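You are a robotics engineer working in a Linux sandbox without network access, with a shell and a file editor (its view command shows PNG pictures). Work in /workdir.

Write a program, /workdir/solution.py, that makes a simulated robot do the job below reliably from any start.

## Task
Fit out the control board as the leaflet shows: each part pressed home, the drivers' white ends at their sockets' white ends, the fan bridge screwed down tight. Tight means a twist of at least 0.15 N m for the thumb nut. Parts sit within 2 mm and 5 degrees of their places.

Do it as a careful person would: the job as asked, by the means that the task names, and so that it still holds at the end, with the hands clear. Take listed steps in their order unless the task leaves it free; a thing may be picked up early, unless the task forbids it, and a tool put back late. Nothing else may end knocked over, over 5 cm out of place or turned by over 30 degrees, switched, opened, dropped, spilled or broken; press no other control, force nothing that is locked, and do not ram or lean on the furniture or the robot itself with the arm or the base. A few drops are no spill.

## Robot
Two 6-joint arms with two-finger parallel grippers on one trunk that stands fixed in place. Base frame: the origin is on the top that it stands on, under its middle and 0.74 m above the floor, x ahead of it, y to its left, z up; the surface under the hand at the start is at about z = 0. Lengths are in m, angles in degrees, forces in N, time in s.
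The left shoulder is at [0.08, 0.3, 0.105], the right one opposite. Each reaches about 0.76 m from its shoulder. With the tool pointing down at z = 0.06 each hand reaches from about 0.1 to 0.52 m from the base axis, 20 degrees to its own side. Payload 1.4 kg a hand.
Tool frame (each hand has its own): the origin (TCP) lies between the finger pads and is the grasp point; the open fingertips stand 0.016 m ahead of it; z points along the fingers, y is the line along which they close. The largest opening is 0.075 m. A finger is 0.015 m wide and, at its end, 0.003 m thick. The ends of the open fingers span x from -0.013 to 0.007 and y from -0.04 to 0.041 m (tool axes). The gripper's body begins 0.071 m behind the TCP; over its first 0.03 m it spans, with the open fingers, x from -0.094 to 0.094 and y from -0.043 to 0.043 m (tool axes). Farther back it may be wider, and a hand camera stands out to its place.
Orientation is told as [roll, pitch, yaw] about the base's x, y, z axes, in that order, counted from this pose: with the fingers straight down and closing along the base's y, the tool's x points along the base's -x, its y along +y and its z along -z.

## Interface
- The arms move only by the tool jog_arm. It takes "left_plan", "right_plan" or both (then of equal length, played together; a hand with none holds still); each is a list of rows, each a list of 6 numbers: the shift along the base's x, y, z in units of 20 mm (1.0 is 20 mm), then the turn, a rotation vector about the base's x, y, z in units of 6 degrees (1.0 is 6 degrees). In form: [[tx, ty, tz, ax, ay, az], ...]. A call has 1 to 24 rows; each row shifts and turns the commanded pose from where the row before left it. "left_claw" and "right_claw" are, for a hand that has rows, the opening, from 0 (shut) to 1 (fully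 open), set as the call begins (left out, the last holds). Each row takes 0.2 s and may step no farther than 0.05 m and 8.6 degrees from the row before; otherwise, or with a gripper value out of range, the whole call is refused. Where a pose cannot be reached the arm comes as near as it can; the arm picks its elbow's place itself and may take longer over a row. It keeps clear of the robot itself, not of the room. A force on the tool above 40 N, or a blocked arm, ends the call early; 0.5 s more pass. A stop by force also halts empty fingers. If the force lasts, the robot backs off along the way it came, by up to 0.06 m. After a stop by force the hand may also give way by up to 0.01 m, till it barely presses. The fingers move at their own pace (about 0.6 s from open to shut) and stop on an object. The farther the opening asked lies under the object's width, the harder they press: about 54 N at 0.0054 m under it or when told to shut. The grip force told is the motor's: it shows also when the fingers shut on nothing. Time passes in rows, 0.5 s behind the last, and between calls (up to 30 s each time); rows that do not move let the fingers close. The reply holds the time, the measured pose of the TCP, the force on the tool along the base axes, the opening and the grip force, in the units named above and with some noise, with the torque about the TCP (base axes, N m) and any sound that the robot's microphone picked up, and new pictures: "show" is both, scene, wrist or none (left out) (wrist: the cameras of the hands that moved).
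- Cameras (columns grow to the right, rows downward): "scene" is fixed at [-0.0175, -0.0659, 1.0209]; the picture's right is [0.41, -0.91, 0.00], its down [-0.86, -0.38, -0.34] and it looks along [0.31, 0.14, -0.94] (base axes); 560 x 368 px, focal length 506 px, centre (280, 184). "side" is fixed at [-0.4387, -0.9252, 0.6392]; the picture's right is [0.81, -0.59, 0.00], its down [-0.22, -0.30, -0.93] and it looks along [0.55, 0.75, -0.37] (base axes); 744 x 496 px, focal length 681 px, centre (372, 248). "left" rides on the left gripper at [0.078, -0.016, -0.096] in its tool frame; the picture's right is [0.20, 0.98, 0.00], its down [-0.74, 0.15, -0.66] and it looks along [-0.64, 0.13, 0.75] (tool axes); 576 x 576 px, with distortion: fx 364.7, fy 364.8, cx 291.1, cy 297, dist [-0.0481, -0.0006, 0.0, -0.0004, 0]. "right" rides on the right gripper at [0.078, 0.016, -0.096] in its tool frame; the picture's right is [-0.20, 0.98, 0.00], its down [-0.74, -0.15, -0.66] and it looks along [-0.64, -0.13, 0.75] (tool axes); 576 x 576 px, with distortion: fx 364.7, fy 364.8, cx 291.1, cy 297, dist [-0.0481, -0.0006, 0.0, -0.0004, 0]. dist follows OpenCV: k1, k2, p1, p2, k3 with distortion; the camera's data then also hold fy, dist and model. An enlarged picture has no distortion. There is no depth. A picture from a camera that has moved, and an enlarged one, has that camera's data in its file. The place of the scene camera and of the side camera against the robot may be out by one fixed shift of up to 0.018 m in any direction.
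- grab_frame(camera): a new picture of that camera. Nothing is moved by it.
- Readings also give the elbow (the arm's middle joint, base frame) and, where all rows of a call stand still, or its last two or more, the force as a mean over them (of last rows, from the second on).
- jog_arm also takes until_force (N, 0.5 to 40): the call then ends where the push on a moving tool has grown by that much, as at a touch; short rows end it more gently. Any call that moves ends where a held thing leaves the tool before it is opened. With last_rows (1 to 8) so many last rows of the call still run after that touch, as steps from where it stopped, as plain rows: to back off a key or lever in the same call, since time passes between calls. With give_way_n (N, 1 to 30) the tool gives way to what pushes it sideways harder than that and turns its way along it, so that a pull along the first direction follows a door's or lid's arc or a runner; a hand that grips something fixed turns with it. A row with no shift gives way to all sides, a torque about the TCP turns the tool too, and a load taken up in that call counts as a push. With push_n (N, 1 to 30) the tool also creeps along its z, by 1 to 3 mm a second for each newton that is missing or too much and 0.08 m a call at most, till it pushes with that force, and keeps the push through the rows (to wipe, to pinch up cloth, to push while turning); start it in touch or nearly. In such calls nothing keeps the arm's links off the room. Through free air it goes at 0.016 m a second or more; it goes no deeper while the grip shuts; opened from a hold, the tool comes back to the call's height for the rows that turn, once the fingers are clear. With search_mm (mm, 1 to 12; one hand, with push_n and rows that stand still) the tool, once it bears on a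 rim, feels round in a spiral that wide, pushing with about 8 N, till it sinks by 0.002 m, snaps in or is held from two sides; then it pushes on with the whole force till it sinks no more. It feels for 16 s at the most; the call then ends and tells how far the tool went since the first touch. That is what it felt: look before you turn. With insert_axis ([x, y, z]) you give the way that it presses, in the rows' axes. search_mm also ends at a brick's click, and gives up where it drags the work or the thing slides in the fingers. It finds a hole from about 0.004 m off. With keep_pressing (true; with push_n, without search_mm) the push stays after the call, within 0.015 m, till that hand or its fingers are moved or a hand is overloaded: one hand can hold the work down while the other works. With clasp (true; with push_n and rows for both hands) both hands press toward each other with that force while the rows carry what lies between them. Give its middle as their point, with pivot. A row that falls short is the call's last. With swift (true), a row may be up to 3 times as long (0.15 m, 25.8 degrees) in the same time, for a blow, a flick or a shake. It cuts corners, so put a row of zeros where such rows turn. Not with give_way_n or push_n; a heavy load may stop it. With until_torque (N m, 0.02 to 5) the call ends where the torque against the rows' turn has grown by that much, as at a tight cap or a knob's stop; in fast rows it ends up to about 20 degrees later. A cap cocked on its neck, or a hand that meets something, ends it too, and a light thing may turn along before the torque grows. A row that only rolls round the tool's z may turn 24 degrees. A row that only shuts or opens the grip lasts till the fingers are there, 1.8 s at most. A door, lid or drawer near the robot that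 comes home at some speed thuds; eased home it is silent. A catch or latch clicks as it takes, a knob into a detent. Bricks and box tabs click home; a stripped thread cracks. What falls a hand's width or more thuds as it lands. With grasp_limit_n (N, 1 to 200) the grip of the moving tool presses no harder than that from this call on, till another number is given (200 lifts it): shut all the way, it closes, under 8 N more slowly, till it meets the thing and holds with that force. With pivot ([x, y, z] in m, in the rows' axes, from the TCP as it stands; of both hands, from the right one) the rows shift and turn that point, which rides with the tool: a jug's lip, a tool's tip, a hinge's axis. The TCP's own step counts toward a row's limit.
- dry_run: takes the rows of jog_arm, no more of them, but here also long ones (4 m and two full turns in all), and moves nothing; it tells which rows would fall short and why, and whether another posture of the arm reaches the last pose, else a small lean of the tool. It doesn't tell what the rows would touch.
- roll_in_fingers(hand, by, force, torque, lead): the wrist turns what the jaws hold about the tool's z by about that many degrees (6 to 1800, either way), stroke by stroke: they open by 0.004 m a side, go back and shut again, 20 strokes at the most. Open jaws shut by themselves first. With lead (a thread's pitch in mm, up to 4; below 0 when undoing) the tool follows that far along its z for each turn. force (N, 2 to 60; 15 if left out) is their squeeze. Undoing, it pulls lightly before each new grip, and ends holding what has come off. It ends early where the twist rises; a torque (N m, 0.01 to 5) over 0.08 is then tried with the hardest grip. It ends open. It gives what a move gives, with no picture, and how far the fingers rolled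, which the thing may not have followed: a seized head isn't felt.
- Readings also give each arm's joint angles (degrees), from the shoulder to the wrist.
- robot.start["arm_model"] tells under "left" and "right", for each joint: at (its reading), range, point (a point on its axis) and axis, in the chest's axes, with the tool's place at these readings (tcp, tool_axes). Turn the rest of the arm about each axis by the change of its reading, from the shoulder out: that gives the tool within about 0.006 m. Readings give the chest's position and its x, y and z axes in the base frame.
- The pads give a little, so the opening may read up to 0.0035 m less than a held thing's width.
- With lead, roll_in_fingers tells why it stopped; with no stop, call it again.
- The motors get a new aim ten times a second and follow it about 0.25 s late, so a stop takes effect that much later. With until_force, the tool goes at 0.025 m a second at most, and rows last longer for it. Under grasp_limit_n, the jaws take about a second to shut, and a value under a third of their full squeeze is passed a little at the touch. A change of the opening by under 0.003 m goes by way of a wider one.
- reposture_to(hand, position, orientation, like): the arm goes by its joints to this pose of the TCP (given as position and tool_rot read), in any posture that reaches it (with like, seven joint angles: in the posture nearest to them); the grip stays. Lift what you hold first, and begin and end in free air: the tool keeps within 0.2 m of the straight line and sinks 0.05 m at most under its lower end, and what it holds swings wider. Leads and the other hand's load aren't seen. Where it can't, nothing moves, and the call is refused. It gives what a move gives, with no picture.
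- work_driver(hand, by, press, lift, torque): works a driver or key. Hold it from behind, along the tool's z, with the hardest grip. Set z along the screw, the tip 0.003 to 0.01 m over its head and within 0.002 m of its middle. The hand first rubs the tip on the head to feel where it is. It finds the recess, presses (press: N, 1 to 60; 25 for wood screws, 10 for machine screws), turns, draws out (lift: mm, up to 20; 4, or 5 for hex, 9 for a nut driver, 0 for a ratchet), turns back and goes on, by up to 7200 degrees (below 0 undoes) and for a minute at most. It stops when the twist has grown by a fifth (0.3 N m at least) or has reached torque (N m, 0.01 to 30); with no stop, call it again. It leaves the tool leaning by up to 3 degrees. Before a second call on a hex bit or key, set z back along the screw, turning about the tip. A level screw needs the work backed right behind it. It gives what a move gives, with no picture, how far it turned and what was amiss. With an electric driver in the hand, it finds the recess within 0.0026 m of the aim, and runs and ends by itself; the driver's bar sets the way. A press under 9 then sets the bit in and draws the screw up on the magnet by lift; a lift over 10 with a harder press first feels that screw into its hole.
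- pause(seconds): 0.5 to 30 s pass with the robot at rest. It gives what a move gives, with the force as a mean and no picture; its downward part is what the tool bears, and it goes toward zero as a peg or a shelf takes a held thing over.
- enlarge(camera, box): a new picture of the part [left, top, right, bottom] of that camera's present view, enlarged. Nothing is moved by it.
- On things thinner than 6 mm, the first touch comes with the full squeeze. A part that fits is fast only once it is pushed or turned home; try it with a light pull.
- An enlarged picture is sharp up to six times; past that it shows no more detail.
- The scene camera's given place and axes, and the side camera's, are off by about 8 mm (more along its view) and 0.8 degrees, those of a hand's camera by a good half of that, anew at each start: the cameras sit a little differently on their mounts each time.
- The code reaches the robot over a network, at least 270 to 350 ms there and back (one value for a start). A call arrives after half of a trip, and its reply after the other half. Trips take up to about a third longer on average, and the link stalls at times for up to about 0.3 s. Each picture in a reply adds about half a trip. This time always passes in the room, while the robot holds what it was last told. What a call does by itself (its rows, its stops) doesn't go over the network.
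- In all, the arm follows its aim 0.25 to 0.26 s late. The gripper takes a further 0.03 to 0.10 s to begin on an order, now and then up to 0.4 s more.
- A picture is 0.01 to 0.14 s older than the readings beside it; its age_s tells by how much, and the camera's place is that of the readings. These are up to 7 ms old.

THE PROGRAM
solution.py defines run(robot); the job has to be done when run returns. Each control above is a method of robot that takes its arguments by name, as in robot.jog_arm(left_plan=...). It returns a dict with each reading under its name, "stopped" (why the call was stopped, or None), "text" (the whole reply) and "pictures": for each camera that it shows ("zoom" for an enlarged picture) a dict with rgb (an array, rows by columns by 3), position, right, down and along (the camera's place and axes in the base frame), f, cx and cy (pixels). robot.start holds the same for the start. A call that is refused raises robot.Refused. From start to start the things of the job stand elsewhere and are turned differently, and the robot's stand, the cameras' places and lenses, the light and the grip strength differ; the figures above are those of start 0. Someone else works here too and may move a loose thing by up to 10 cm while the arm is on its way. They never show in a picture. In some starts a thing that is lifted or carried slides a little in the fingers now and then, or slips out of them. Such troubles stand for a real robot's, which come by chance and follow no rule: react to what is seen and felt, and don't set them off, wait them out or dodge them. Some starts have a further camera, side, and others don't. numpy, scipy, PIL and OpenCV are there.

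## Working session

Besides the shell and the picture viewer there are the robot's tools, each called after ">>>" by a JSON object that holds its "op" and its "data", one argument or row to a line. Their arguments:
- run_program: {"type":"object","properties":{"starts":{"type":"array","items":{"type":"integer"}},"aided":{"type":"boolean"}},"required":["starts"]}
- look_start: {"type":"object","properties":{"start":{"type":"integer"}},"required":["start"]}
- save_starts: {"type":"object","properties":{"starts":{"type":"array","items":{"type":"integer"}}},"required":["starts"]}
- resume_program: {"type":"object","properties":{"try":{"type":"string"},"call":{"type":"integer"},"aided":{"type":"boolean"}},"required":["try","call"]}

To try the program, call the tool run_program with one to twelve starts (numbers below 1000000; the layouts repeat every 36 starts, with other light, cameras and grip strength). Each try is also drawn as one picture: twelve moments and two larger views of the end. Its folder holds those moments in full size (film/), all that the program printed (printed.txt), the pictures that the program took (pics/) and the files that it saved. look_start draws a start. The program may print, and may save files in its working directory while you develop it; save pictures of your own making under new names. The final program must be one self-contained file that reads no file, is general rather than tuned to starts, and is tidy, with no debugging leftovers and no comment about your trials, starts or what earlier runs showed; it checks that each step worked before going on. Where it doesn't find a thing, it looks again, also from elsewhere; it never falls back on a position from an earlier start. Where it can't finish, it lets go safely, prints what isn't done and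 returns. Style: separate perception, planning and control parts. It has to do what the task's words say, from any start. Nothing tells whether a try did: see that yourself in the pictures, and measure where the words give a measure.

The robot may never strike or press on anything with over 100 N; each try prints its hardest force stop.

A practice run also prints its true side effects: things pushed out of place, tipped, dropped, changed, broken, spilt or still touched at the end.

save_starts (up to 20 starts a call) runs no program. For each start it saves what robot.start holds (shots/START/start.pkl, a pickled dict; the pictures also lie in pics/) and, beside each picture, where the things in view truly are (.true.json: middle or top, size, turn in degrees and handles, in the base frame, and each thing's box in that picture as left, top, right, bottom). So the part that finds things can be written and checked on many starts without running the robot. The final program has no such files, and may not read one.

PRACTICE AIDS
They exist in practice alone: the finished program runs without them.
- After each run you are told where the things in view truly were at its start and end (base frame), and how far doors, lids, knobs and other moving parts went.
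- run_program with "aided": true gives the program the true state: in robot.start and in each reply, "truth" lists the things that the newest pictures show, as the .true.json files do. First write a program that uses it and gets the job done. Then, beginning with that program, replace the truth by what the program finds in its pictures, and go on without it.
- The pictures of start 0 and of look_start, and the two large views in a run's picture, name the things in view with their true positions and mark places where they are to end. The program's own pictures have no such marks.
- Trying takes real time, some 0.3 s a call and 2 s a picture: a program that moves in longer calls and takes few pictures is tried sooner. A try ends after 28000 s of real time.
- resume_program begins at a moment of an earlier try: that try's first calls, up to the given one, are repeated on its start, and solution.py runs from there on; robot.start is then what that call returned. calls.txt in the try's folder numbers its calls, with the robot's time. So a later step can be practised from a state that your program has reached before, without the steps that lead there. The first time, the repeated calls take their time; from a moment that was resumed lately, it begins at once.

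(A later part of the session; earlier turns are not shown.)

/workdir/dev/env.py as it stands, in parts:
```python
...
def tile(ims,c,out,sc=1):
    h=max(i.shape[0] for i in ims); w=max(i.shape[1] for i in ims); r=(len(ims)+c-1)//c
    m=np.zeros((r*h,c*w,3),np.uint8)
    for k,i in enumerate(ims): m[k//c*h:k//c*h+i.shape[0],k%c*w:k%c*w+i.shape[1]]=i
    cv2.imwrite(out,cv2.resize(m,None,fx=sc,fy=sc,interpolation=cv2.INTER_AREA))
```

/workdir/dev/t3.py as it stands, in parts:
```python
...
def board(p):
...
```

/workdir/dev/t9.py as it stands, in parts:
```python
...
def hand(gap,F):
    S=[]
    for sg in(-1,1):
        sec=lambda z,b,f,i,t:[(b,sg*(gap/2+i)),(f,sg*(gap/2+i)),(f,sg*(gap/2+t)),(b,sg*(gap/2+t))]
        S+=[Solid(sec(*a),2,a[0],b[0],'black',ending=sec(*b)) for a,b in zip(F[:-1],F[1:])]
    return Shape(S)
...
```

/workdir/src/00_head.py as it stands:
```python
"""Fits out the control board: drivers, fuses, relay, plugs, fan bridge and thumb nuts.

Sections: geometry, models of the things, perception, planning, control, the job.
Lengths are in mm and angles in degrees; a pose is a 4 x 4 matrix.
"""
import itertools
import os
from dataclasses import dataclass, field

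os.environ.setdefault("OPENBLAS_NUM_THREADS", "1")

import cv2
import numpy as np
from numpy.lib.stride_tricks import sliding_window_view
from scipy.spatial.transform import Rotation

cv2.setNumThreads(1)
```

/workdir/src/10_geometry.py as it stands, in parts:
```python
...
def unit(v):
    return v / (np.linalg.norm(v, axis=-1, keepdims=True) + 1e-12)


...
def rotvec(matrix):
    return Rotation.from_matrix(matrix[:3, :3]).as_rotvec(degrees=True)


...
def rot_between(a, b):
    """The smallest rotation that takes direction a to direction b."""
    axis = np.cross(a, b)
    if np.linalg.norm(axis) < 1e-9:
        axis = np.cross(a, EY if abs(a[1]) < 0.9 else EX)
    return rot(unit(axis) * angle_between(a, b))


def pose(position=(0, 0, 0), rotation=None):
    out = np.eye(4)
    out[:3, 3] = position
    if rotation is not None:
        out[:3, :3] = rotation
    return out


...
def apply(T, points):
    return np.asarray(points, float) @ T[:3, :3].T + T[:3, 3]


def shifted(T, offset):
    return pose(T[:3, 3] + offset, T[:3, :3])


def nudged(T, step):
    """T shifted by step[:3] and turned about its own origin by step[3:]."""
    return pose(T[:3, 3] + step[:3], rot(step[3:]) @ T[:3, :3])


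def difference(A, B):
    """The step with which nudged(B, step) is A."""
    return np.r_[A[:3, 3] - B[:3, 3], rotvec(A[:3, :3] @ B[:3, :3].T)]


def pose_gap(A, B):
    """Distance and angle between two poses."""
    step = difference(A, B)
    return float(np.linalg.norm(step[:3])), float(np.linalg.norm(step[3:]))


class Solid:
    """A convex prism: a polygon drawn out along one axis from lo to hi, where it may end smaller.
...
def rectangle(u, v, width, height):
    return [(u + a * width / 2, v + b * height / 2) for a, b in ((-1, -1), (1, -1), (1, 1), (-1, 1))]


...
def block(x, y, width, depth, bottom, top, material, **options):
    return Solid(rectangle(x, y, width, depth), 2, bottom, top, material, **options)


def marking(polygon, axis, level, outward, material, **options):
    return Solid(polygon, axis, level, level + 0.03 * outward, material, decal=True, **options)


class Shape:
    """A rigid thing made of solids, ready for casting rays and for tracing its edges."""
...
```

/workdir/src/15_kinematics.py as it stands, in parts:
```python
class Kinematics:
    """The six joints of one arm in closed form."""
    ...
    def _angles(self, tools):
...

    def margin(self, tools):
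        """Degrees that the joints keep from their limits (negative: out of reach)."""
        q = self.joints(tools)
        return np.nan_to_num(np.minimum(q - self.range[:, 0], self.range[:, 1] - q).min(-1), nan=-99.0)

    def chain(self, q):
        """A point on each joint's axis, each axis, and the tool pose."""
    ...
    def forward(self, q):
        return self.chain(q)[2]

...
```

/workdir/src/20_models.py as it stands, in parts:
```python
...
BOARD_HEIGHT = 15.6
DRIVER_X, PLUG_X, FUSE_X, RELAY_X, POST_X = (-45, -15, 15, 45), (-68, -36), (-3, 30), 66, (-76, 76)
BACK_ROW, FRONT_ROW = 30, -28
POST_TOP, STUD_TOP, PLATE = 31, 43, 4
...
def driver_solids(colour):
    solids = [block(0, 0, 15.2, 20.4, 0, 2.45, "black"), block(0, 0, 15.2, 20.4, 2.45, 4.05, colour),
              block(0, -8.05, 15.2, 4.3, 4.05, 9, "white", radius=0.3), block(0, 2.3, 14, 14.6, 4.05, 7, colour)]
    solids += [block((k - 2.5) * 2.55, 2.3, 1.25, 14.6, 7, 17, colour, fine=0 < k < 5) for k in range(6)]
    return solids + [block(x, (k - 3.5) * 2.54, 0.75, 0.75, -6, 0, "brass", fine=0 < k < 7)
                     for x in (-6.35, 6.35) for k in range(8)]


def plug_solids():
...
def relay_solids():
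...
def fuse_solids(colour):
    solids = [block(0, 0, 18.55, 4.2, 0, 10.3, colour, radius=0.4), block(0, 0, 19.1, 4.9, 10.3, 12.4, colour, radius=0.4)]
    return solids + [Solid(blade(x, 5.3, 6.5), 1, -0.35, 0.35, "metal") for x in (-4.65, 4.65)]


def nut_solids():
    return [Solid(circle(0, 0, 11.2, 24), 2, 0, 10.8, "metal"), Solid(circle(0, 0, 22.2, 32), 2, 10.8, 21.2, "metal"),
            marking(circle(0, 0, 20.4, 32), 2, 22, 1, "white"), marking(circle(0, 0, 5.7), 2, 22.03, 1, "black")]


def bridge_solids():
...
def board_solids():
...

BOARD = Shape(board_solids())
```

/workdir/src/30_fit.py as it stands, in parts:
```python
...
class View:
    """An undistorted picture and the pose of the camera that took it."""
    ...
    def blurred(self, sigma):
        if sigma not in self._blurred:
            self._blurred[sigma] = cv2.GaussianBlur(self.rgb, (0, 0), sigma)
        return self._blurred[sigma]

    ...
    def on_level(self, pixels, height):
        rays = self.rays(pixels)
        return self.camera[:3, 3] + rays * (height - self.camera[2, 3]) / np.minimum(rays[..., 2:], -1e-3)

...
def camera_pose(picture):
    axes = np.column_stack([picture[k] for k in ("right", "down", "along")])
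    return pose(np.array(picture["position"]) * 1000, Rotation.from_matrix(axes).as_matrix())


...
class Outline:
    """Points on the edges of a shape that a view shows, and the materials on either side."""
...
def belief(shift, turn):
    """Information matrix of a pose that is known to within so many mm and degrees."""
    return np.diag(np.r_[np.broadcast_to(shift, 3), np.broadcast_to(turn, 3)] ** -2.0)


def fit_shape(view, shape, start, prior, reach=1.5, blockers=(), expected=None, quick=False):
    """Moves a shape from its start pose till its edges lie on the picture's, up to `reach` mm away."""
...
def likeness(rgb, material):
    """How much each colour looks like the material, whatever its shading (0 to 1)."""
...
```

```bash
cd /workdir; python3 - <<'E'
s=open('src/00_head.py').read()
s=s.replace("from dataclasses import dataclass, field\n","from dataclasses import dataclass, field\nfrom functools import lru_cache\n")
open('src/00_head.py','w').write(s)
s=open('src/15_kinematics.py').read()
s=s.replace('''    def margin(self, tools):
        """Degrees that the joints keep from their limits (negative: out of reach)."""
        q = self.joints(tools)
''','''    def margin(self, q):
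        """Degrees that the joints keep from their limits (negative: out of reach)."""
''')
s+='''
    def limbs(self, tools):
        """Shoulder, elbow, forearm's end, wrist and wrist motor for a stack of tool poses."""
        heading, shoulder, elbow, bend = np.moveaxis(self._angles(tools)[..., :4, None], -2, 0)
        out = np.cos(heading) * EX + np.sin(heading) * EY
        dips = [shoulder, shoulder + elbow, shoulder + elbow + bend, shoulder + elbow + bend - np.pi / 2]
        links = [length * (out * np.cos(dip) - EZ * np.sin(dip))
                 for length, dip in zip((self.upper, self.fore, self.hand, 45.0), dips)]
        return np.cumsum(np.stack([self.base + self.shoulder * out] + links, -2), axis=-2)
'''
open('src/15_kinematics.py','w').write(s)
s=open('src/20_models.py').read()
s=s.replace('''BOARD = Shape(board_solids())
''','''def stand_solids():
    solids = [block(0, 0, 140, 96, 0, 5, "metal", radius=1)]
    for x, y, width, depth, *hole in ((-44, 22, 26, 12, 17, 3), (0, 22, 26, 12, 17, 3), (44, 22, 30, 18, 21, 9),
                                      (-26, -22, 24, 17, 15, 8), (26, -22, 24, 17, 15, 8)):
        solids += [block(x, y, width, depth, 5, 16, "metal"), marking(rectangle(x, y, *hole), 2, 16, 1, "ground")]
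    return solids


@dataclass(eq=False)
class Kind:
    """A sort of part.

    `body` is the box that fingers may hold, `pins` how far the part goes into its socket, `turns`
    the turns about z that leave it the same, and `rests` the axes that may point up when it is set down.
    """
    name: str
    shape: Shape
    colour: str
    body: tuple
    pins: float
    turns: tuple = (0,)
    rests: tuple = (EZ,)


SIDES = (EX, -EX, EY, -EY)
BLUE_DRIVER, GOLD_DRIVER = (Kind(f"{colour} driver", Shape(driver_solids(colour)), colour,
                                 ((-7.4, -10.2, 0), (7.4, 10.2, 17)), 6, rests=(EZ, *SIDES)) for colour in ("blue", "gold"))
BLUE_FUSE, RED_FUSE = (Kind(f"{name} fuse", Shape(fuse_solids(colour)), colour, ((-9.4, -2.3, 0), (9.4, 2.3, 12.4)), 6.5,
                            (0, 180), (EY, -EY)) for name, colour in (("blue", "sky"), ("red", "red")))
RELAY = Kind("relay", Shape(relay_solids()), "yellow", ((-11.3, -7.6, 0), (11.3, 7.6, 25)), 9, rests=(EZ, *SIDES))
PLUG = Kind("plug", Shape(plug_solids()), "green", ((-8.5, -6, 0), (8.5, 6, 15)), 7.9, rests=(EZ, *SIDES))
BRIDGE = Kind("fan bridge", Shape(bridge_solids()), "orange", ((-14, -22.1, 0), (14, 22.1, 14)), STUD_TOP - POST_TOP, (0, 180))
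NUT = Kind("thumb nut", Shape(nut_solids()), None, ((-11.1, -11.1, 11), (11.1, 11.1, 21.5)), STUD_TOP - POST_TOP - PLATE,
           tuple(range(0, 360, 15)))
BOARD, STAND = Shape(board_solids()), Shape(stand_solids())

# The leaflet's steps in their order: what goes where on the board.
STEPS = (
    [(f"driver {name}", kind, (x, BACK_ROW, 8.5)) for name, kind, x in
     zip(("X", "Y", "Z", "FEED"), 3 * [BLUE_DRIVER] + [GOLD_DRIVER], DRIVER_X)],
    [("15 A fuse", BLUE_FUSE, (FUSE_X[0], FRONT_ROW, 10)), ("10 A fuse", RED_FUSE, (FUSE_X[1], FRONT_ROW, 10))],
    [("relay", RELAY, (RELAY_X, FRONT_ROW, 11))] + [(f"{name} plug", PLUG, (x, FRONT_ROW, 10)) for name, x in zip(("BED", "HEAD"), PLUG_X)],
    [("fan bridge", BRIDGE, (0, BACK_ROW, POST_TOP))],
    [(f"{name} nut", NUT, (x, BACK_ROW, POST_TOP + PLATE)) for name, x in zip(("left", "right"), POST_X)],
)

# Sections of a finger in the tool's frame: z, back and front x, inner and outer y beyond half the opening.
FINGER = np.array([(16, -6.1, 4.5, 0, 1.8), (14.5, -6.3, 6.2, 0, 2.65), (3.15, -16.9, 5.7, 0.1, 5.06),
                   (-10.7, -28.8, 5.8, 0.75, 7.44), (-27, -44.1, 7.4, 1.8, 12.2), (-50, -80, 7.3, 3.2, 21.8),
                   (-69, -94, 7.3, 3.2, 21.8)])
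FULL_OPENING = 75.0


@lru_cache(maxsize=None)
def gripper_shape(opening):
    solids = [block(-44, 0, 100, 90, -90, -69, "black")]
    for side in (-1, 1):
        sections = [[(x, side * (opening / 2 + y)) for x, y in ((back, inner), (front, inner), (front, outer), (back, outer))]
                    for _, back, front, inner, outer in FINGER]
        solids += [Solid(sections[i], 2, FINGER[i, 0], FINGER[i + 1, 0], "black", ending=sections[i + 1]) for i in range(len(FINGER) - 1)]
    return Shape(solids)
''')
open('src/20_models.py','w').write(s)
E
cat > src/40_calibration.py <<'E'


# ======================================================================================
# Perception: where the board, the hands and their cameras truly are
# ======================================================================================

class ArmModel:
    """The true pose of a tool and its camera, given the joint readings.

    The errors are, in groups of six: the joints' zeros, their gains, their play, their sag,
    the pose of the arm's foot, and the pose of the camera on the hand.
    """
    USUAL = np.r_[np.zeros(12), -0.15, np.full(5, -0.04), np.zeros(18)]
    SPREAD = np.r_[np.full(6, 3.0), np.full(6, 0.35), np.full(6, 0.03), np.full(6, 0.4),
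                   2, 2, 2, 0.6, 0.6, 0.05, 4, 4, 8, 0.5, 0.5, 0.5]

    def __init__(self, kinematics, told_mount):
        self.kinematics, self.told_mount = kinematics, told_mount
        self.adopt(self.USUAL.copy())

    def adopt(self, errors):
        self.errors = errors
        foot = pose(self.kinematics.base)
        self.foot = nudged(foot, errors[24:30]) @ inv(foot)
        self.mount = self.told_mount @ pose(errors[30:33], rot(errors[33:]))

    def terms(self, q, play):
        """What each joint's zero, gain, play and sag are multiplied by."""
        weight = apply(self.kinematics.forward(q), (-35, 0, -85))
        levers = np.degrees(self.kinematics.jacobian(q, weight)[2]) / 200
        return np.array([np.ones(6), (q - (0, 20, 90, 40, 90, 0)) / 100, play, levers])

    def bent(self, q, terms):
        return q + np.sum(self.errors[:24].reshape(4, 6) * terms, axis=0)

    def tool(self, q, play=np.zeros(6)):
        return self.foot @ self.kinematics.forward(self.bent(q, self.terms(q, play)))

    def rough_joints(self, tools):
        """Readings for a stack of true tool poses, to within a degree."""
        return self.kinematics.joints(inv(self.foot) @ tools) - self.errors[:6]

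    def joints(self, tool, play=np.zeros(6)):
        q = self.rough_joints(tool)
        return q if np.isnan(q).any() else 2 * q + self.errors[:6] - self.bent(q, self.terms(q, play))

    def sensitivity(self, q, terms, point):
        """The camera's pose, and how a point that rides with it moves with each error."""
        bent = self.bent(q, terms)
        camera = self.foot @ self.kinematics.forward(bent) @ self.mount
        joints = self.kinematics.jacobian(bent, apply(inv(self.foot), point))
        columns = [joints * row for row in terms]
        return camera, np.hstack(columns + [rigid_jacobian(pose(self.kinematics.base), point), rigid_jacobian(camera, point)])


def rigid_jacobian(frame, point):
    """Shift of a point and turn, per mm along and per degree about the axes of a frame that carries it."""
    axes = frame[:3, :3]
    return np.block([[axes, np.radians(np.cross(axes.T, point - frame[:3, 3])).T], [np.zeros((3, 3)), axes]])


class Calibration:
    """Finds the board's place and both arms' errors together from their views of the board."""

    def __init__(self, models):
        self.models, self.board, self.sightings, self.mounts = models, None, [], {}
        spreads = np.r_[100, 100, 30, np.concatenate([m.SPREAD for m in models])]
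        self.prior = np.diag(spreads ** -2.0)
        self.information = self.prior

    def columns(self, model):
        first = 3 + len(model.SPREAD) * self.models.index(model)
        return np.r_[0:3, first:first + len(model.SPREAD)]

    def jacobian(self, model, q, terms):
        """The camera's pose, and how the board's pose as seen by it depends on the unknowns."""
        camera, by_errors = model.sensitivity(q, terms, self.board[:3, 3])
        J = np.zeros((6, len(self.prior)))
        J[:, self.columns(model)] = np.hstack([-np.eye(6)[:, [0, 1, 5]], by_errors])
        joints = by_errors[:, :6]
        return camera, J, joints @ joints.T * 0.04 ** 2 + np.linalg.inv(belief(0.2, 0.04))

    def doubt(self, model, q):
        """Covariance of the board's pose as it would be seen from these joints."""
        _, J, noise = self.jacobian(model, q, model.terms(q, np.zeros(6)))
        return J @ np.linalg.solve(self.information, J.T) + noise

    def add_mount(self, model, fit):
        """Takes in a fit of the gripper's own shape, made in the tool's frame."""
        mount = inv(fit.pose) @ model.mount
        to_mount = rigid_jacobian(model.mount, np.zeros(3))
        covariance = np.linalg.inv(fit.information) + np.linalg.inv(belief(0.4, 0.4))
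        self.mounts[model] = (mount, to_mount.T @ np.linalg.solve(covariance, to_mount))
        self.solve()

    def add_board(self, model, q, play, camera, fit):
        if self.board is None:
            self.board = pose((*fit.pose[:2, 3], BOARD_HEIGHT), rot(EZ * heading_of(fit.pose)))
        self.sightings.append((model, q, model.terms(q, play), inv(camera) @ fit.pose, np.linalg.inv(fit.information)))
        self.solve()

    def solve(self):
        for sweep in range(4):
            gradient = self.prior @ np.r_[np.zeros(3), np.concatenate([m.errors - m.USUAL for m in self.models])]
            self.information = self.prior.copy()
            for model, (mount, weight) in self.mounts.items():
                columns, own = self.columns(model)[-6:], inv(mount) @ model.mount
                self.information[np.ix_(columns, columns)] += weight
                gradient[columns] += weight @ np.r_[own[:3, 3], rotvec(own)]
            for model, q, terms, seen, covariance in self.sightings:
                camera, J, noise = self.jacobian(model, q, terms)
                miss, weight = difference(camera @ seen, self.board), np.linalg.inv(covariance + noise)
                if sweep >= 2:
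                    weight = weight / (1 + miss @ weight @ miss / 30)
                self.information += J.T @ weight @ J
                gradient += J.T @ weight @ miss
            step = -np.linalg.solve(self.information, gradient)
            if self.board is not None:
                self.board = nudged(self.board, np.r_[step[:2], 0, 0, 0, step[2]])
            for model in self.models:
                model.adopt(model.errors + step[self.columns(model)[3:]])


def heading_of(T):
    return float(np.degrees(np.arctan2(T[1, 0], T[0, 0])))


def fit_gripper(view, opening):
    """The gripper's pose in a view whose camera is given in the tool's frame."""
    shape, fits = gripper_shape(opening), []
    for depth in (-12, -4, 4, 12):
        start = pose(view.camera[:3, 2] * depth)
        fits.append(fit_shape(view, shape, start, belief(6, 0.5), reach=9, quick=True))
    best = max(fits, key=lambda fit: fit.evidence)
    return fit_shape(view, shape, best.pose, belief(10, 0.5), reach=2, expected=np.eye(4))


def board_by_colour(view, near):
    """Rough poses of the board, from the green patch of about its size that lies nearest to a point."""
    green = np.uint8(likeness(view.blurred(1.0), "pcb") > 0.3)
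    size = int(12 * view.f / view.depth(near)) | 1
    round_brush = cv2.getStructuringElement(cv2.MORPH_ELLIPSE, (size, size))
    green = cv2.morphologyEx(cv2.morphologyEx(green, cv2.MORPH_CLOSE, np.ones((5, 5))), cv2.MORPH_OPEN, round_brush)
    patches = []
    for contour in cv2.findContours(green, cv2.RETR_EXTERNAL, cv2.CHAIN_APPROX_SIMPLE)[0]:
        middle, sides, turn = cv2.minAreaRect(np.float32(view.on_level(contour[:, 0], 8.0)[:, :2]))
        if 140 < max(sides) < 290 and 85 < min(sides) < 190:
            patches.append((np.linalg.norm(middle - near[:2]), middle, sides, turn + 90 * (sides[1] > sides[0])))
    if not patches:
        return []
    _, middle, sides, turn = min(patches)
    eye = view.camera[:3, 3]
    middle = eye + (np.r_[middle, 8.0] - eye) * np.sqrt(196 * 127 / np.prod(sides))
    return [pose(middle, rot(EZ * (turn + flip))) @ pose((0, -3, BOARD_HEIGHT - 8)) for flip in (0, 180)]


def find_board(view, expected, doubt, blockers):
    """The board's pose in a view, or None; `expected` is known to within `doubt` mm."""
    loose = belief(25, 6)
    starts = [expected] if doubt < 30 else []
    for attempt in (starts, None):
        if attempt is None:
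            attempt = [nudged(start, np.r_[np.zeros(3), tilt]) for start in board_by_colour(view, expected[:3, 3])
                       for tilt in (np.zeros(3), 4 * EX, -4 * EX, 4 * EY, -4 * EY)]
        fits = [fit_shape(view, BOARD, start, loose, reach=10, blockers=blockers, quick=True) for start in attempt]
        if fits:
            best = max(fits, key=lambda fit: fit.evidence)
            best = fit_shape(view, BOARD, best.pose, loose, reach=3, blockers=blockers)
            if best.support > 0.6:
                return best
    return None
E
```

```text
(no output)
```

```bash
cd /workdir; cat > src/50_space.py <<'E'


# ======================================================================================
# Planning: free space, routes and viewpoints
# ======================================================================================

DOWN = np.diag([-1.0, 1.0, -1.0])


def box_between(where, lo, hi):
    """A box is the pose of its middle and its half sizes."""
    return where @ pose((np.asarray(lo) + hi) / 2), (np.asarray(hi, float) - lo) / 2


def bounding_box(shape, where):
    return box_between(where, shape.lo.min(0), shape.hi.max(0))


def solid_boxes(shape, where):
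    return [box_between(where, lo, hi) for lo, hi in zip(shape.lo, shape.hi) if hi[2] - lo[2] > 1.5]


def box_gaps(points, radii, boxes, within):
    """For each set of spheres, the least distance to each box (`within` at most)."""
    gaps = np.full((len(points), len(boxes)), float(within))
    flat = points.reshape(-1, 3)
    owner, radii = np.repeat(np.arange(len(points)), points.shape[1]), np.tile(radii, len(points))
    low = np.flatnonzero(flat[:, 2] - radii < 50 + within)
    sets = [(flat[rows], owner[rows], radii[rows], flat[rows].T.copy()) for rows in (low, slice(None))]
    for k, (where, half) in enumerate(boxes):
        middle, extent = where[:3, 3], np.abs(where[:3, :3]) @ half + within
        spots, owners, sizes, axes = sets[int(middle[2] + extent[2] > 50 + within)]
        near = np.flatnonzero(np.abs(axes[0] - middle[0]) < extent[0] + sizes)
        near = near[(np.abs(spots[near, 1:] - middle[1:]) < extent[1:] + sizes[near, None]).all(1)]
        beyond = np.abs((spots[near] - middle) @ where[:3, :3]) - half
        distance = np.linalg.norm(np.maximum(beyond, 0), axis=1) + np.minimum(beyond.max(1), 0)
        np.minimum.at(gaps[:, k], owners[near], distance - sizes[near])
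    return gaps


def finger_points(opening, shut_to):
    """Points on the outer faces of the open fingers and on the edges of their inner faces when shut."""
    points = []
    for z in (16, 14.5, 11, 7, 3, -2, -8, -15, -23, -32, -41, -50, -69):
        back, front, inner, outer = (np.interp(-z, -FINGER[:, 0], column) for column in FINGER.T[1:])
        across = np.linspace(back, front, int((front - back) / (3.5 + 0.14 * (16 - z))) + 2)
        for side in (-1, 1):
            points += [(x, side * (opening / 2 + outer), z) for x in across]
            points += [(x, side * (shut_to / 2 + inner), z) for x in (back, front)]
    return points


class Reach:
    """Where one arm can go, and how close it then comes to the things around."""

    def __init__(self, model):
        self.model, self.kinematics = model, model.kinematics
        self.side = np.sign(self.kinematics.base[1])

    def hand(self, opening, shut_to=None, load=None):
        """Spheres in the tool's frame that cover the hand, and a load (shape, pose) in it."""
        points = finger_points(opening, opening if shut_to is None else shut_to)
        points += [(x, y, z) for x in (-94, -69, -44, -19, 6) for y in (-45, -22, 0, 22, 45) for z in (-69, -90)]
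        points += list(apply(self.model.told_mount, list(itertools.product((-11, 0, 11), (-11, 0, 11), (0, -14, -28)))))
        points = np.array(points)
        radii = 0.03 * np.maximum(np.linalg.norm(points - (0, 0, 10), axis=1) - 20, 0)
        extra = [(-44, 0, -115, 34), (-44, 0, -140, 34), (10, 0, -135, 10), (35, 0, -128, 10), (60, 0, -120, 10)]
        if load is not None:
            shape, where = load
            lo, hi = shape.lo.min(0), shape.hi.max(0)
            grid = itertools.product(*(np.linspace(a, b, int((b - a) / 14) + 2) for a, b in zip(lo, hi)))
            extra += [(*point, 0.5) for point in apply(where, list(grid))]
        return np.r_[np.c_[points, radii], extra]

    def limbs(self, tools):
        return apply(self.model.foot, self.kinematics.limbs(inv(self.model.foot) @ tools))

    def gaps(self, tools, hand, boxes, within):
        """Distances of hand and arm to each box, to the table and to the arm itself, for a stack of tool poses."""
        points = np.einsum("kij,nj->kni", tools[:, :3, :3], hand[:, :3]) + tools[:, None, :3, 3]
        limbs = self.limbs(tools)
        forearm = [limbs[:, 1] + share * (limbs[:, 2] - limbs[:, 1]) for share in (0.3, 0.55, 0.8)]
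        arm = np.concatenate([limbs[:, 1:], np.stack(forearm, 1)], 1)
        spheres, radii = np.concatenate([points, arm], 1), np.r_[hand[:, 3], 50, 46, 40, 42, 36, 36, 36]
        table = (spheres[..., 2] - radii).min(1)
        upper = limbs[:, 1] - limbs[:, 0]
        from_shoulder = points[:, ::4] - limbs[:, :1]
        share = np.clip(np.einsum("kni,ki->kn", from_shoulder, upper) / self.kinematics.upper ** 2, 0, 1)
        own = (np.linalg.norm(from_shoulder - share[..., None] * upper[:, None], axis=2) - hand[::4, 3] - 48).min(1)
        return np.minimum(np.c_[box_gaps(spheres, radii, boxes, within), table, own], within)

    def joint_costs(self, tools):
        margin = self.kinematics.margin(self.model.rough_joints(tools))
        return np.where(margin > 2.5, (np.maximum(9 - margin, 0) / 6) ** 2, np.inf)

    def costs(self, tools, hand, boxes, comfort=6.0):
        """How awkward each tool pose is: 0 in open space, infinite where it can't be had."""
        costs = self.joint_costs(tools)
        for rows in np.array_split(np.flatnonzero(np.isfinite(costs)), np.isfinite(costs).sum() // 400 + 1):
            if len(rows):
                gaps = self.gaps(tools[rows], hand, boxes, comfort)
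                costs[rows] += np.where(gaps.min(1) > 0.2, 2 * np.sum((1 - gaps / comfort) ** 2, axis=1), np.inf)
        return costs

    def bulk(self, q):
        """Boxes round the arm as it stands, for the other arm to keep clear of."""
        tool = self.model.tool(q)
        limbs = self.limbs(tool)
        boxes = [box_between(tool, (-100, -65, -150), (15, 65, 16)), box_between(tool, (0, -40, -140), (115, 40, -80))]
        for a, b in zip(limbs[:-1], limbs[1:]):
            boxes.append(box_between(pose(a, rot_between(EZ, b - a)), (-45, -45, -45), (45, 45, np.linalg.norm(b - a) + 45)))
        return boxes

    def lifted(self, q, shift):
        """Joints with the tool shifted, as nearly as the arm can."""
        moved = self.kinematics.joints(shifted(self.kinematics.forward(q), shift))
        return q if np.isnan(moved).any() else np.clip(moved, self.kinematics.range[:, 0] + 1.5, self.kinematics.range[:, 1] - 1.5)

    def route(self, start, goal, hand, boxes, margin=14.0):
        """Joint waypoints of the lowest of a few simple routes that keeps clear, or of the clearest."""
        steps = int(max(np.abs(goal - start).max() / 6, 2)) + 1
        line = np.linspace(start, goal, steps)
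        lowest = [(apply(self.model.tool(q), hand[:, :3])[:, 2] - hand[:, 3]).min() for q in line]
        swell = np.minimum(1.0, 2.0 * np.sin(np.linspace(0, np.pi, steps)))
        best = None
        for inward, level in sorted(itertools.product((0, 50, 110), (0, 48, 66, 100, 160)), key=sum):
            way = [start]
            for q, low, share in zip(line, lowest, swell):
                outward = unit((self.kinematics.forward(q)[:3, 3] - self.kinematics.base) * (1, 1, 0))
                way.append(self.lifted(q, EZ * max(level - low, 0) - outward * inward * share))
            way = np.array(way + [goal])
            tools = np.array([self.model.tool(q) for q in resample(way, self.kinematics, 0.35)])
            gaps = self.gaps(tools, hand, boxes, margin).min(1)
            run = np.r_[0, np.cumsum(np.linalg.norm(np.diff(tools[:, :3, 3], axis=0), axis=1))]
            wanted = np.minimum(margin, np.minimum(gaps[0] + 0.2 * run, gaps[-1] + 0.2 * (run[-1] - run)) - 1)
            slack = np.nan_to_num(gaps - wanted, nan=-99).min()
            if best is None or slack > best[0]:
                best = (slack, way)
            if slack >= 0:
                break
        return best[1] if best[0] > 4 - margin else None

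    def viewpoints(self, target, distances, boxes, margin=20.0, sight=(0.0, -0.33, 1.0)):
        """Tool poses from which the camera has a free sight of a point, and the directions of sight."""
        turns = itertools.product(range(-40, 50, 10), (-30, -15, 0, 15, 30), range(-180, 180, 20))
        rotations = Rotation.from_euler("yxz", list(turns), degrees=True).as_matrix() @ DOWN
        ray = self.model.mount[:3, :3] @ unit(np.array(sight))
        rotations = rotations[(rotations @ ray)[:, 2] < -0.6]
        tools = np.tile(np.eye(4), (len(distances), len(rotations), 1, 1))
        tools[..., :3, :3] = rotations
        for row, distance in zip(tools, distances):
            row[:, :3, 3] = target - rotations @ (self.model.mount[:3, 3] + ray * distance)
        tools = tools.reshape(-1, 4, 4)
        tools = tools[self.joint_costs(tools) < 0.3]
        tools = tools[self.gaps(tools, self.hand(FULL_OPENING)[::2], boxes, margin).min(1) >= margin]
        sights = tools[:, :3, :3] @ ray
        along = target - sights[:, None] * np.arange(24, min(distances), 10)[:, None]
        free = box_gaps(along, np.full(along.shape[1], 8.0), boxes, 1.0).min(1, initial=1.0) > 0
        return tools[free], sights[free]


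def resample(way, kinematics, pace=1.0, ease=False):
    """Joint angles along a way, a row's step apart at most; with `ease`, gentler at both ends."""
    dense = np.concatenate([np.linspace(a, b, int(np.abs(b - a).max() / 2) + 1, endpoint=False)
                            for a, b in zip(way[:-1], way[1:])] + [way[-1:]])
    tools = [kinematics.forward(q) for q in dense]
    sizes = [max(np.divide(pose_gap(a, b), (40, 7.5)).max(), 1e-6) for a, b in zip(tools[:-1], tools[1:])]
    run = np.r_[0, np.cumsum(np.maximum(sizes, np.abs(np.diff(dense, axis=0)).max(1) / 10))] / pace
    count = int(np.ceil(run[-1])) + 2 * ease
    speeds = np.minimum(1.0, 0.35 * np.minimum(np.arange(count), np.arange(count)[::-1]) + 0.3) if ease else np.ones(count)
    marks = np.r_[0, np.cumsum(speeds)] / speeds.sum() * run[-1]
    return np.column_stack([np.interp(marks, run, column) for column in dense.T])
E
cat > src/60_control.py <<'E'


# ======================================================================================
# Control
# ======================================================================================

class Setback(Exception):
    """A step did not go as planned and has to be tried afresh."""


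class Arm:
    """One arm: its readings, its command, and moves that allow for the friction in its joints."""
    ROW = np.array([20.0, 20.0, 20.0, 6.0, 6.0, 6.0])
    PLAY = np.array([0.15, 0.05, 0.05, 0.05, 0.05, 0.05])
    FRICTION = np.array([0.38, 1.1, 0.75, 0.42, 0.56, 0.55])
    STEP_ERROR = np.array([0.15, 0.2, 0.18, 0.1, 0.1, 0.1])

    def __init__(self, robot, side):
        self.robot, self.side = robot, side
        start = robot.start
        self.kinematics = Kinematics(start["arm_model"][side], np.array(start["chest position"]))
        self.model = ArmModel(self.kinematics, inv(self.told_tool(start)) @ camera_pose(start["pictures"][side]))
        self.reach = Reach(self.model)
        self.q, self.play, self.trim = self.kinematics.joints(self.told_tool(start)), np.zeros(6), np.eye(4)
        self.aim, self.in_step = self.q, False
        self.lead = {-1: -self.FRICTION, 1: self.FRICTION.copy()}
        self.opening, self.load = FULL_OPENING, None
        self.take(start)

    # Readings

    def told_tool(self, reply):
        turn = Rotation.from_euler("xyz", reply[self.side + "_tool_rot"], degrees=True).as_matrix()
        return pose(np.array(reply[self.side + "_position"]) * 1000, turn @ DOWN)

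    def note(self, told_tool):
        q = self.kinematics.joints(told_tool)
        self.play, self.q = np.clip(self.play + (q - self.q) / self.PLAY, -1, 1), q

    def take(self, reply):
        self.note(self.told_tool(reply))
        self.gap = reply[self.side + "_finger_gap"] * 1000
        self.force = np.array(reply[self.side + "_contact_force"])
        return reply

    @property
    def tool(self):
        return self.trim @ self.model.tool(self.q, self.play)

    def joints_for(self, tool):
        q = self.model.joints(inv(self.trim) @ tool, self.play)
        if self.kinematics.margin(q) < -3:
            raise Setback(f"the {self.side} arm can't reach there")
        return q

    def view(self, point=None, radius=0.0):
        """A picture of the whole field of the hand's camera, or enlarged round a point."""
        box = np.array([0, 0, 576, 576])
        if point is not None:
            lens = self.robot.start["pictures"][self.side]
            local = apply(inv(self.tool @ self.model.mount), point)
            half = np.clip(lens["f"] * radius / local[2], 48, 288)
            slopes = local[:2] / local[2]
            middle = np.clip(lens["f"] * slopes * (1 - 0.048 * slopes @ slopes) + (lens["cx"], lens["cy"]), half, 576 - half)
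            box = np.tile(np.round(middle - half), 2) + np.repeat([0, np.floor(2 * half)], 2)
        picture = self.robot.enlarge(camera=self.side, box=[int(v) for v in np.clip(box, 0, 576)])["pictures"]["zoom"]
        self.note(camera_pose(picture) @ inv(self.model.told_mount))
        return View(picture, self.tool @ self.model.mount)

    def blockers(self):
        """What of the hand stands in its camera's way."""
        return [(gripper_shape(round(self.gap)), self.tool)]

    # Commands

    def jog(self, path, opening=None, **options):
        """Commands the joints along a path, a row for each point of it."""
        path = np.clip(path, self.kinematics.range[:, 0] + 0.3, self.kinematics.range[:, 1] - 0.3)
        if opening is not None:
            self.opening = opening
            options[self.side + "_claw"] = float(np.clip(opening / FULL_OPENING, 0, 1))
        for first in range(0, len(path), 24):
            tools = [self.kinematics.forward(q) for q in [self.aim, *path[first:first + 24]]]
            rows = [(difference(b, a) / self.ROW).round(7).tolist() for a, b in zip(tools[:-1], tools[1:])]
            reply = self.take(self.robot.jog_arm(**{self.side + "_plan": rows}, **options))
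            self.aim = path[first:first + 24][-1]
            if reply["stopped"] or "out of reach" in reply["text"]:
                self.aim, self.in_step = self.q, False
                raise Setback(f"the {self.side} arm stopped early: {reply['stopped'] or 'out of reach'}")
        return reply

    def restart_at(self, q):
        """Goes a short way by the joints; after that the command is exactly known again."""
        tool = self.kinematics.forward(q)
        angles = Rotation.from_matrix(tool[:3, :3] @ DOWN).as_euler("xyz", degrees=True)
        self.take(self.robot.reposture_to(hand=self.side, position=(tool[:3, 3] / 1000).tolist(), orientation=angles.tolist(),
                                          like=np.insert(q, 2, 0.0).tolist()))
        self.aim, self.in_step = q, True

    def slack(self):
        """The command's lead on the joints at which they have no urge either way."""
        return (self.lead[1] + self.lead[-1]) / 2

    def follow(self, way, pace=1.0, opening=None, dwell=2):
        """Moves along joint waypoints, leading each joint by its friction, and then relaxes."""
        path = resample(np.array(way), self.kinematics, pace, ease=np.abs(way[-1] - way[0]).max() > 3)
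        ways, leads = np.zeros(6), []
        for move in np.diff(path, axis=0):
            ways = np.where(np.abs(move) > 0.02, np.sign(move), ways)
            leads.append(np.select([ways > 0, ways < 0], [self.lead[1], self.lead[-1]], self.slack()))
        commands = [self.aim, *(path[1:] + leads)]
        commands = np.concatenate([resample(np.array(pair), self.kinematics, 1.12)[1:] for pair in zip(commands[:-1], commands[1:])])
        self.jog([*commands, *[commands[-1]] * dwell, path[-1] + self.slack()], opening)

    def glide(self, tool, pace=0.3, opening=None):
        """Moves the tool along a straight line."""
        start = self.tool
        step = difference(tool, start)
        count = int(np.linalg.norm(step[:3]) / 10) + 1
        self.follow([self.q] + [self.joints_for(nudged(start, step * (k + 1) / count)) for k in range(count)], pace, opening)

    def nudge(self, step):
        """Turns the joints by small amounts, and learns from how far they went."""
        before = self.q
        self.follow([before, before + step])
        for joint in np.flatnonzero(np.abs(step) > 0.02):
            way = int(np.sign(step[joint]))
            short = before[joint] + step[joint] - self.q[joint]
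            self.lead[way][joint] += np.clip(0.5 * short, -0.15, 0.15)

    def settle(self, tool, point=(0, 0, 0), tolerance=(0.5, 0.5, 1.0, 1.2, 1.2, 1.2), rounds=5):
        """Brings a point of the tool to its goal with as few and as light joints as will do."""
        tolerance = np.asarray(tolerance, float)
        for remaining in range(rounds, -1, -1):
            now = self.tool @ pose(point)
            error = difference(tool @ pose(point), now) / tolerance
            if np.abs(error).max() <= 1 or not remaining:
                return np.abs(error).max() <= 1
            J = self.kinematics.jacobian(self.q + self.model.errors[:6], now[:3, 3]) / tolerance[:, None]
            options = []
            for used in itertools.product((0.0, 1.0), repeat=6):
                A = J * used
                step = np.linalg.solve(A.T @ A + 0.01 * np.eye(6), A.T @ error)
                options.append((np.sum((error - A @ step) ** 2) + np.sum((A * self.STEP_ERROR) ** 2) + 1e6 * (not any(used)), step))
            self.nudge(min(options, key=lambda option: option[0])[1])

    def grip(self, opening):
        return self.jog([self.aim] * 2, opening)
E
cat > dev/build.sh <<'E'
#!/bin/bash
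# build.sh [dev files...]: sources, then any development additions
cd /workdir; cat src/*.py "$@" > solution.py; python3 -m py_compile solution.py && wc -l solution.py
E
chmod +x dev/build.sh
```

```text
(no output)
```

```bash
cd /workdir; df -h . | tail -1; du -sh runs; ls runs/009_start0/pics | head -5; cat > src/70_job.py <<'E'


# ======================================================================================
# The job
# ======================================================================================

@dataclass(eq=False)
class Part:
    """A part as last seen; `covariance` tells how sure its pose is."""
    kind: Kind
    pose: np.ndarray
    covariance: np.ndarray
    home: bool = False

    @property
    def middle(self):
        return apply(self.pose, self.kind.shape.centre)


UNSEEN = [box_between(np.eye(4), (0, -600, 0), (700, 600, 45)),
          box_between(pose((470, 0, 0), rot(EY * 20)), (0, -800, 0), (200, 800, 330))]


class Fitter:
    def __init__(self, robot):
        self.arms = [Arm(robot, "left"), Arm(robot, "right")]
        self.calibration = Calibration([arm.model for arm in self.arms])
        self.parts, self.fixtures = [], list(UNSEEN)

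    @property
    def board(self):
        return self.calibration.board

    def other(self, arm):
        return self.arms[arm is self.arms[0]]

    def parking(self, arm):
        return arm.kinematics.joints(pose((270, 420 * arm.reach.side, 170), rot(EZ * 25 * arm.reach.side) @ DOWN))

    def boxes(self, arm, without=(), parked=True):
        """Everything that this arm has to keep clear of."""
        other = self.other(arm)
        boxes = self.fixtures + other.reach.bulk(self.parking(other) if parked else other.q)
        boxes += [box_between(pose(), (-55, -55, 0), (55, 55, 95)), box_between(pose(), (-120, -30, 0), (30, 30, 900))]
        for each in self.arms:
            foot = pose((*each.kinematics.base[:2], 0))
            boxes += [box_between(foot, (-45, -45, 0), (55, 45, 140)), box_between(foot, (-40, -103, 0), (40, 103, 6))]
        if self.board is not None:
            boxes += solid_boxes(BOARD, self.board)
        return boxes + [bounding_box(part.kind.shape, part.pose) for part in self.parts if part not in without]

    def travel(self, arm, goal, opening=None):
        """Takes an arm through free air to these joints, after the other has got out of the way."""
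        other = self.other(arm)
        for mover, joints, gap in ((other, self.parking(other), None), (arm, goal, opening)):
            if np.abs(mover.q - joints).max() > (5 if mover is other else 0):
                held = [mover.load[0]] if mover.load else []
                load = (held[0].kind.shape, mover.load[1]) if held else None
                hand = mover.reach.hand(max(mover.gap, gap or 0), load=load)
                way = mover.reach.route(mover.q, joints, hand, self.boxes(mover, held, parked=False))
                if way is None:
                    raise Setback(f"no clear way for the {mover.side} arm")
                mover.trim = np.eye(4)
                mover.follow(way, 0.8 if held else 1.0, gap, dwell=1)

    def calibrate(self):
        for arm in self.arms:
            arm.restart_at(arm.q)
            view = arm.view()
            view.camera = arm.model.mount
            fit = fit_gripper(view, round(arm.gap))
            print(arm.side, "gripper", np.round(difference(fit.pose, np.eye(4)), 1), round(fit.support, 2))
            if fit.support > 0.45:
                self.calibration.add_mount(arm.model, fit)
        for arm in self.arms:
            seen, tried = 0, []
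            while seen < 9 and len(tried) < 16:
                seen += self.sight_board(arm, seen, tried)
            if seen < 5:
                raise Setback("the board was not found")

    def sight_board(self, arm, seen, tried):
        """Looks at the board from where that teaches most; tells whether it was seen."""
        model = arm.model
        expected = pose((350, 0, BOARD_HEIGHT)) if self.board is None else self.board
        distances = (340,) if seen == 0 else (260, 340) if seen < 3 else (190, 260, 340)
        tools, sights = arm.reach.viewpoints(expected[:3, 3], distances, self.boxes(arm), 40 if seen < 3 else 20)
        options = [(q, sight) for q, sight in zip(model.rough_joints(tools), sights)
                   if all(np.abs(q - earlier).max() > 15 for earlier in tried)]
        if seen == 0:
            q = min(options, key=lambda option: 200 * option[1][2] + 0.2 * np.abs(option[0] - arm.q).max())[0]
        else:
            def worth(option):
                far = np.abs(option[0] - arm.q).max()
                return np.linalg.slogdet(self.calibration.doubt(model, option[0]))[1] - (far / (25 * seen + 10)) ** 2
            q = max(options[::len(options) // 250 + 1], key=worth)[0]
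        tried.append(q)
        self.travel(arm, q)
        doubt = 99 if self.board is None else 2.5 * np.sqrt(np.trace(self.calibration.doubt(model, arm.q)[:3, :3]))
        view = arm.view(expected[:3, 3], 115 + 1.5 * doubt)
        fit = find_board(view, expected, doubt, arm.blockers())
        print(arm.side, "board", np.round(arm.q), "doubt %.1f" % doubt, fit and (np.round(difference(fit.pose, expected), 1), round(fit.support, 2)))
        if fit:
            self.calibration.add_board(model, arm.q, arm.play, view.camera, fit)
        return fit is not None

    def look_from_afar(self, arm, target, distance=320):
        tools, sights = arm.reach.viewpoints(target, (distance - 50, distance), self.boxes(arm))
        joints = arm.model.rough_joints(tools)
        cost = np.degrees(np.arccos(-sights[:, 2])) + 0.1 * np.abs(joints - arm.q).max(1) - 0.1 * tools[:, 2, 3]
        self.travel(arm, joints[cost.argmin()])
E
cat > dev/hooks.py <<'E'


# ---- development hooks ----
import pickle, time, sys
np.set_printoptions(precision=2, suppress=True, linewidth=170)
LOG = []
def log(tag, **k):
    LOG.append((tag, k))
def pack(view):
    return dict(png=cv2.imencode('.png', np.uint8(np.clip(view.rgb, 0, 255)))[1], f=view.f, cx=view.centre[0] + .5, cy=view.centre[1] + .5, camera=view.camera.copy())
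def save_log():
    pickle.dump(LOG, open('log.pkl', 'wb'))
class Spy:
    def __init__(s, robot):
        s.r = robot; s.start = robot.start; s.Refused = robot.Refused; s.n = 0; s.truth = {}; s.t0 = time.time(); s.clock = 0
        s.look(robot.start)
    def look(s, r):
        s.clock = r.get('clock', s.clock)
        if r.get('truth'): s.last_truth = r['truth']
    def __getattr__(s, name):
        if name.startswith('__') or name == 'last_truth': raise AttributeError(name)
        def call(**k):
            r = getattr(s.r, name)(**k); s.n += 1; s.look(r)
            extra = [l for l in r.get('text', '').split('\n') if l and not l.startswith(('left_', 'right_', 'chest', 'clock', 'left joints', 'right joints')) and 'times; it has' not in l]
            if extra: print('   [%d %s]' % (s.n, name), ' | '.join(extra)[:400])
            log('call', n=s.n, name=name, args=k, reply={a: b for a, b in r.items() if a not in ('pictures', 'text')})
            return r
        return call
E
cat > dev/e1.py <<'E'
def run(robot):
    spy = Spy(robot); F = Fitter(spy)
    try:
        F.calibrate()
        print('calibrated', spy.n, 'clock', spy.clock, 'wall', time.time() - spy.t0, 'cpu', time.process_time())
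        for a in F.arms: print(a.model.errors.reshape(6, 6))
        print(F.board[:3, 3], heading_of(F.board))
        log('board', board=F.board, errors=[a.model.errors for a in F.arms])
        for arm in F.arms[::-1]:
            s = arm.reach.side
            for x, y in ((180, 110), (420, 100), (420, 290), (210, 280)):
                F.look_from_afar(arm, np.array([x, y * s, 0.]))
                v = arm.view(); log('survey', side=arm.side, view=pack(v), tool=arm.tool, q=arm.q, gap=arm.gap)
        print('surveyed', spy.n, 'clock', spy.clock, 'wall', time.time() - spy.t0)
        # settle test
        arm = F.arms[0]; goal = pose((300, 100, 90), DOWN); F.travel(arm, arm.joints_for(goal)); rng = np.random.default_rng(0)
        for k in range(6):
            g = shifted(goal, rng.uniform(-6, 6, 3)); n = spy.n
            arm.glide(g); e0 = difference(arm.tool, g)
            ok = arm.settle(g, tolerance=(.3, .3, 1, 1.2, 1.2, 1.2), rounds=7); print('settle', ok, spy.n - n, e0, difference(arm.tool, g))
        print(arm.lead)
    finally:
        save_log()
E
dev/build.sh dev/hooks.py dev/e1.py; cat > dev/env.py <<'E'
import sys,pickle,time,glob
sys.path.insert(0,'/workdir/dev')
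for f in sorted(glob.glob('/workdir/src/*.py')): exec(compile(open(f).read(),f,'exec'))
from util import pics
from types import SimpleNamespace as NS
np.set_printoptions(precision=2,suppress=True,linewidth=170)
def unpack(p):
    return View(dict(rgb=cv2.imdecode(p['png'],1),f=p['f'],cx=p['cx'],cy=p['cy']),p['camera'])
def logof(run): return pickle.load(open(f'/workdir/runs/{run}/log.pkl','rb'))
def bgr(view): return np.clip(view.rgb[...,::-1],0,255).astype(np.uint8).copy()
def draw(view,shape,T,im=None,col=(0,255,255),blockers=()):
    im=bgr(view) if im is None else im
    o=Outline(view,shape,T,3,blockers)
    for p in o.pixels: im[int(round(p[1])),int(round(p[0]))]=col
    return im
def tile(ims,c,out,sc=1):
    h=max(i.shape[0] for i in ims); w=max(i.shape[1] for i in ims); r=(len(ims)+c-1)//c
    m=np.zeros((r*h,c*w,3),np.uint8)
    for k,i in enumerate(ims): m[k//c*h:k//c*h+i.shape[0],k%c*w:k%c*w+i.shape[1]]=i
    cv2.imwrite(out,cv2.resize(m,None,fx=sc,fy=sc,interpolation=cv2.INTER_AREA))
E
cat > tmp/x.py <<'E'
exec(open('/workdir/dev/env.py').read())
st=pickle.load(open('shots/0/start.pkl','rb'))
F=Fitter(NS(start=st)); arm=F.arms[0]
T=arm.kinematics.forward(arm.q); print(arm.kinematics.limbs(T)); print(arm.kinematics.chain(arm.q)[0])
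t=time.time(); tools,s=arm.reach.viewpoints(np.array([350,0,15.]),(190,260,340),F.boxes(arm),40); print(len(tools),time.time()-t, np.degrees(np.arccos(-s[:,2])).min())
q=arm.model.joints(tools[5]); print(difference(arm.model.tool(q),tools[5]))
t=time.time(); w=arm.reach.route(arm.q,q,arm.reach.hand(75),F.boxes(arm)); print(w,time.time()-t, len(arm.reach.hand(75)))
print(F.parking(arm), arm.reach.gaps(arm.model.tool(F.parking(arm))[None],arm.reach.hand(75),F.boxes(arm),99))
for x,y in ((180, 110), (420, 100), (420, 290), (210, 280)):
    tools,s=arm.reach.viewpoints(np.array([x,y,0.]),(270,320),F.boxes(arm)); print(x,y,len(tools),len(tools) and np.degrees(np.arccos(-s[:,2])).min())
E
python3 tmp/x.py
```

```text
/dev/vda        252G  2.6G   79G   4% /
940M	runs
000_left.json
000_left.png
000_right.json
000_right.png
000_scene.json
1364 solution.py
[[ 79.9  299.82 105.2 ]
 [190.88 298.84 344.72]
 [442.68 296.62 360.36]
 [442.29 296.62 286.34]
 [487.29 296.22 286.1 ]]
[[ 59.9  300.    64.3 ]
 [ 79.9  299.81 105.2 ]
 [190.9  298.85 344.71]
 [442.7  296.65 360.36]
 [481.84 296.27 286.13]
 [442.11 296.44 251.06]]Traceback (most recent call last):
  File "/workdir/tmp/x.py", line 5, in <module>
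    t=time.time(); tools,s=arm.reach.viewpoints(np.array([350,0,15.]),(190,260,340),F.boxes(arm),40); print(len(tools),time.time()-t, np.degrees(np.arccos(-s[:,2])).min())
                                                                                                                                      ~~~~~~~~~~~~~~~~~~~~~~~~~~~~~~~~~~^^
    return umr_minimum(a, axis, None, out, keepdims, initial, where)
ValueError: zero-size array to reduction operation minimum which has no identity
```

```bash
cd /workdir; python3 - <<'E'
s=open('src/50_space.py').read()
s=s.replace('''        free = box_gaps(along, np.full(along.shape[1], 8.0), boxes, 1.0).min(1, initial=1.0) > 0
''','''        apart = box_gaps(target[None, None], np.zeros(1), boxes, 9.0)[0] > 2
        free = (box_gaps(along, np.full(along.shape[1], 8.0), boxes, 1.0)[:, apart] > 0).all(1)
''')
open('src/50_space.py','w').write(s)
E
python3 tmp/x.py
```

```text
[[ 79.9  299.82 105.2 ]
 [190.88 298.84 344.72]
 [442.68 296.62 360.36]
 [442.29 296.62 286.34]
 [487.29 296.22 286.1 ]]
[[ 59.9  300.    64.3 ]
 [ 79.9  299.81 105.2 ]
 [190.9  298.85 344.71]
 [442.7  296.65 360.36]
 [481.84 296.27 286.13]
 [442.11 296.44 251.06]]
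197 0.04399824142456055 5.133882393455107
[ 0.01 -0.    0.01  0.   -0.   -0.  ]
[[  0.5   24.87  75.34  80.09  89.7    0.6 ]
 [  0.5   24.87  75.34  80.09  89.7    0.6 ]
 [  5.35  23.28  77.41  78.17  91.89   6.94]
 [ 10.19  21.69  79.48  76.25  94.08  13.27]
 [ 15.04  20.1   81.55  74.32  96.26  19.6 ]
 [ 19.89  18.51  83.62  72.4   98.45  25.93]
 [ 24.74  16.92  85.69  70.48 100.64  32.26]
 [ 29.59  15.33  87.76  68.56 102.83  38.6 ]
 [ 34.44  13.74  89.83  66.64 105.02  44.93]
 [ 39.29  12.15  91.9   64.72 107.2   51.26]
 [ 44.14  10.56  93.96  62.8  109.39  57.59]
 [ 48.99   8.97  96.03  60.88 111.58  63.92]
 [ 53.84   7.39  98.1   58.96 113.77  70.26]
 [ 58.68   5.8  100.17  57.03 115.96  76.59]
 [ 63.53   4.21 102.24  55.11 118.14  82.92]
 [ 63.53   4.2  102.25  55.11 118.14  82.92]] 0.047078609466552734 300
[-29.01   3.7   90.56  85.74  90.    -4.  ] [[99.   99.   99.   99.   99.   99.   99.   99.   99.   99.   99.   99.   99.   99.   99.   51.18]]
180 110 90 5.133882393454964
420 100 242 5.133882393455036
420 290 264 5.133882393454964
210 280 0 0
```

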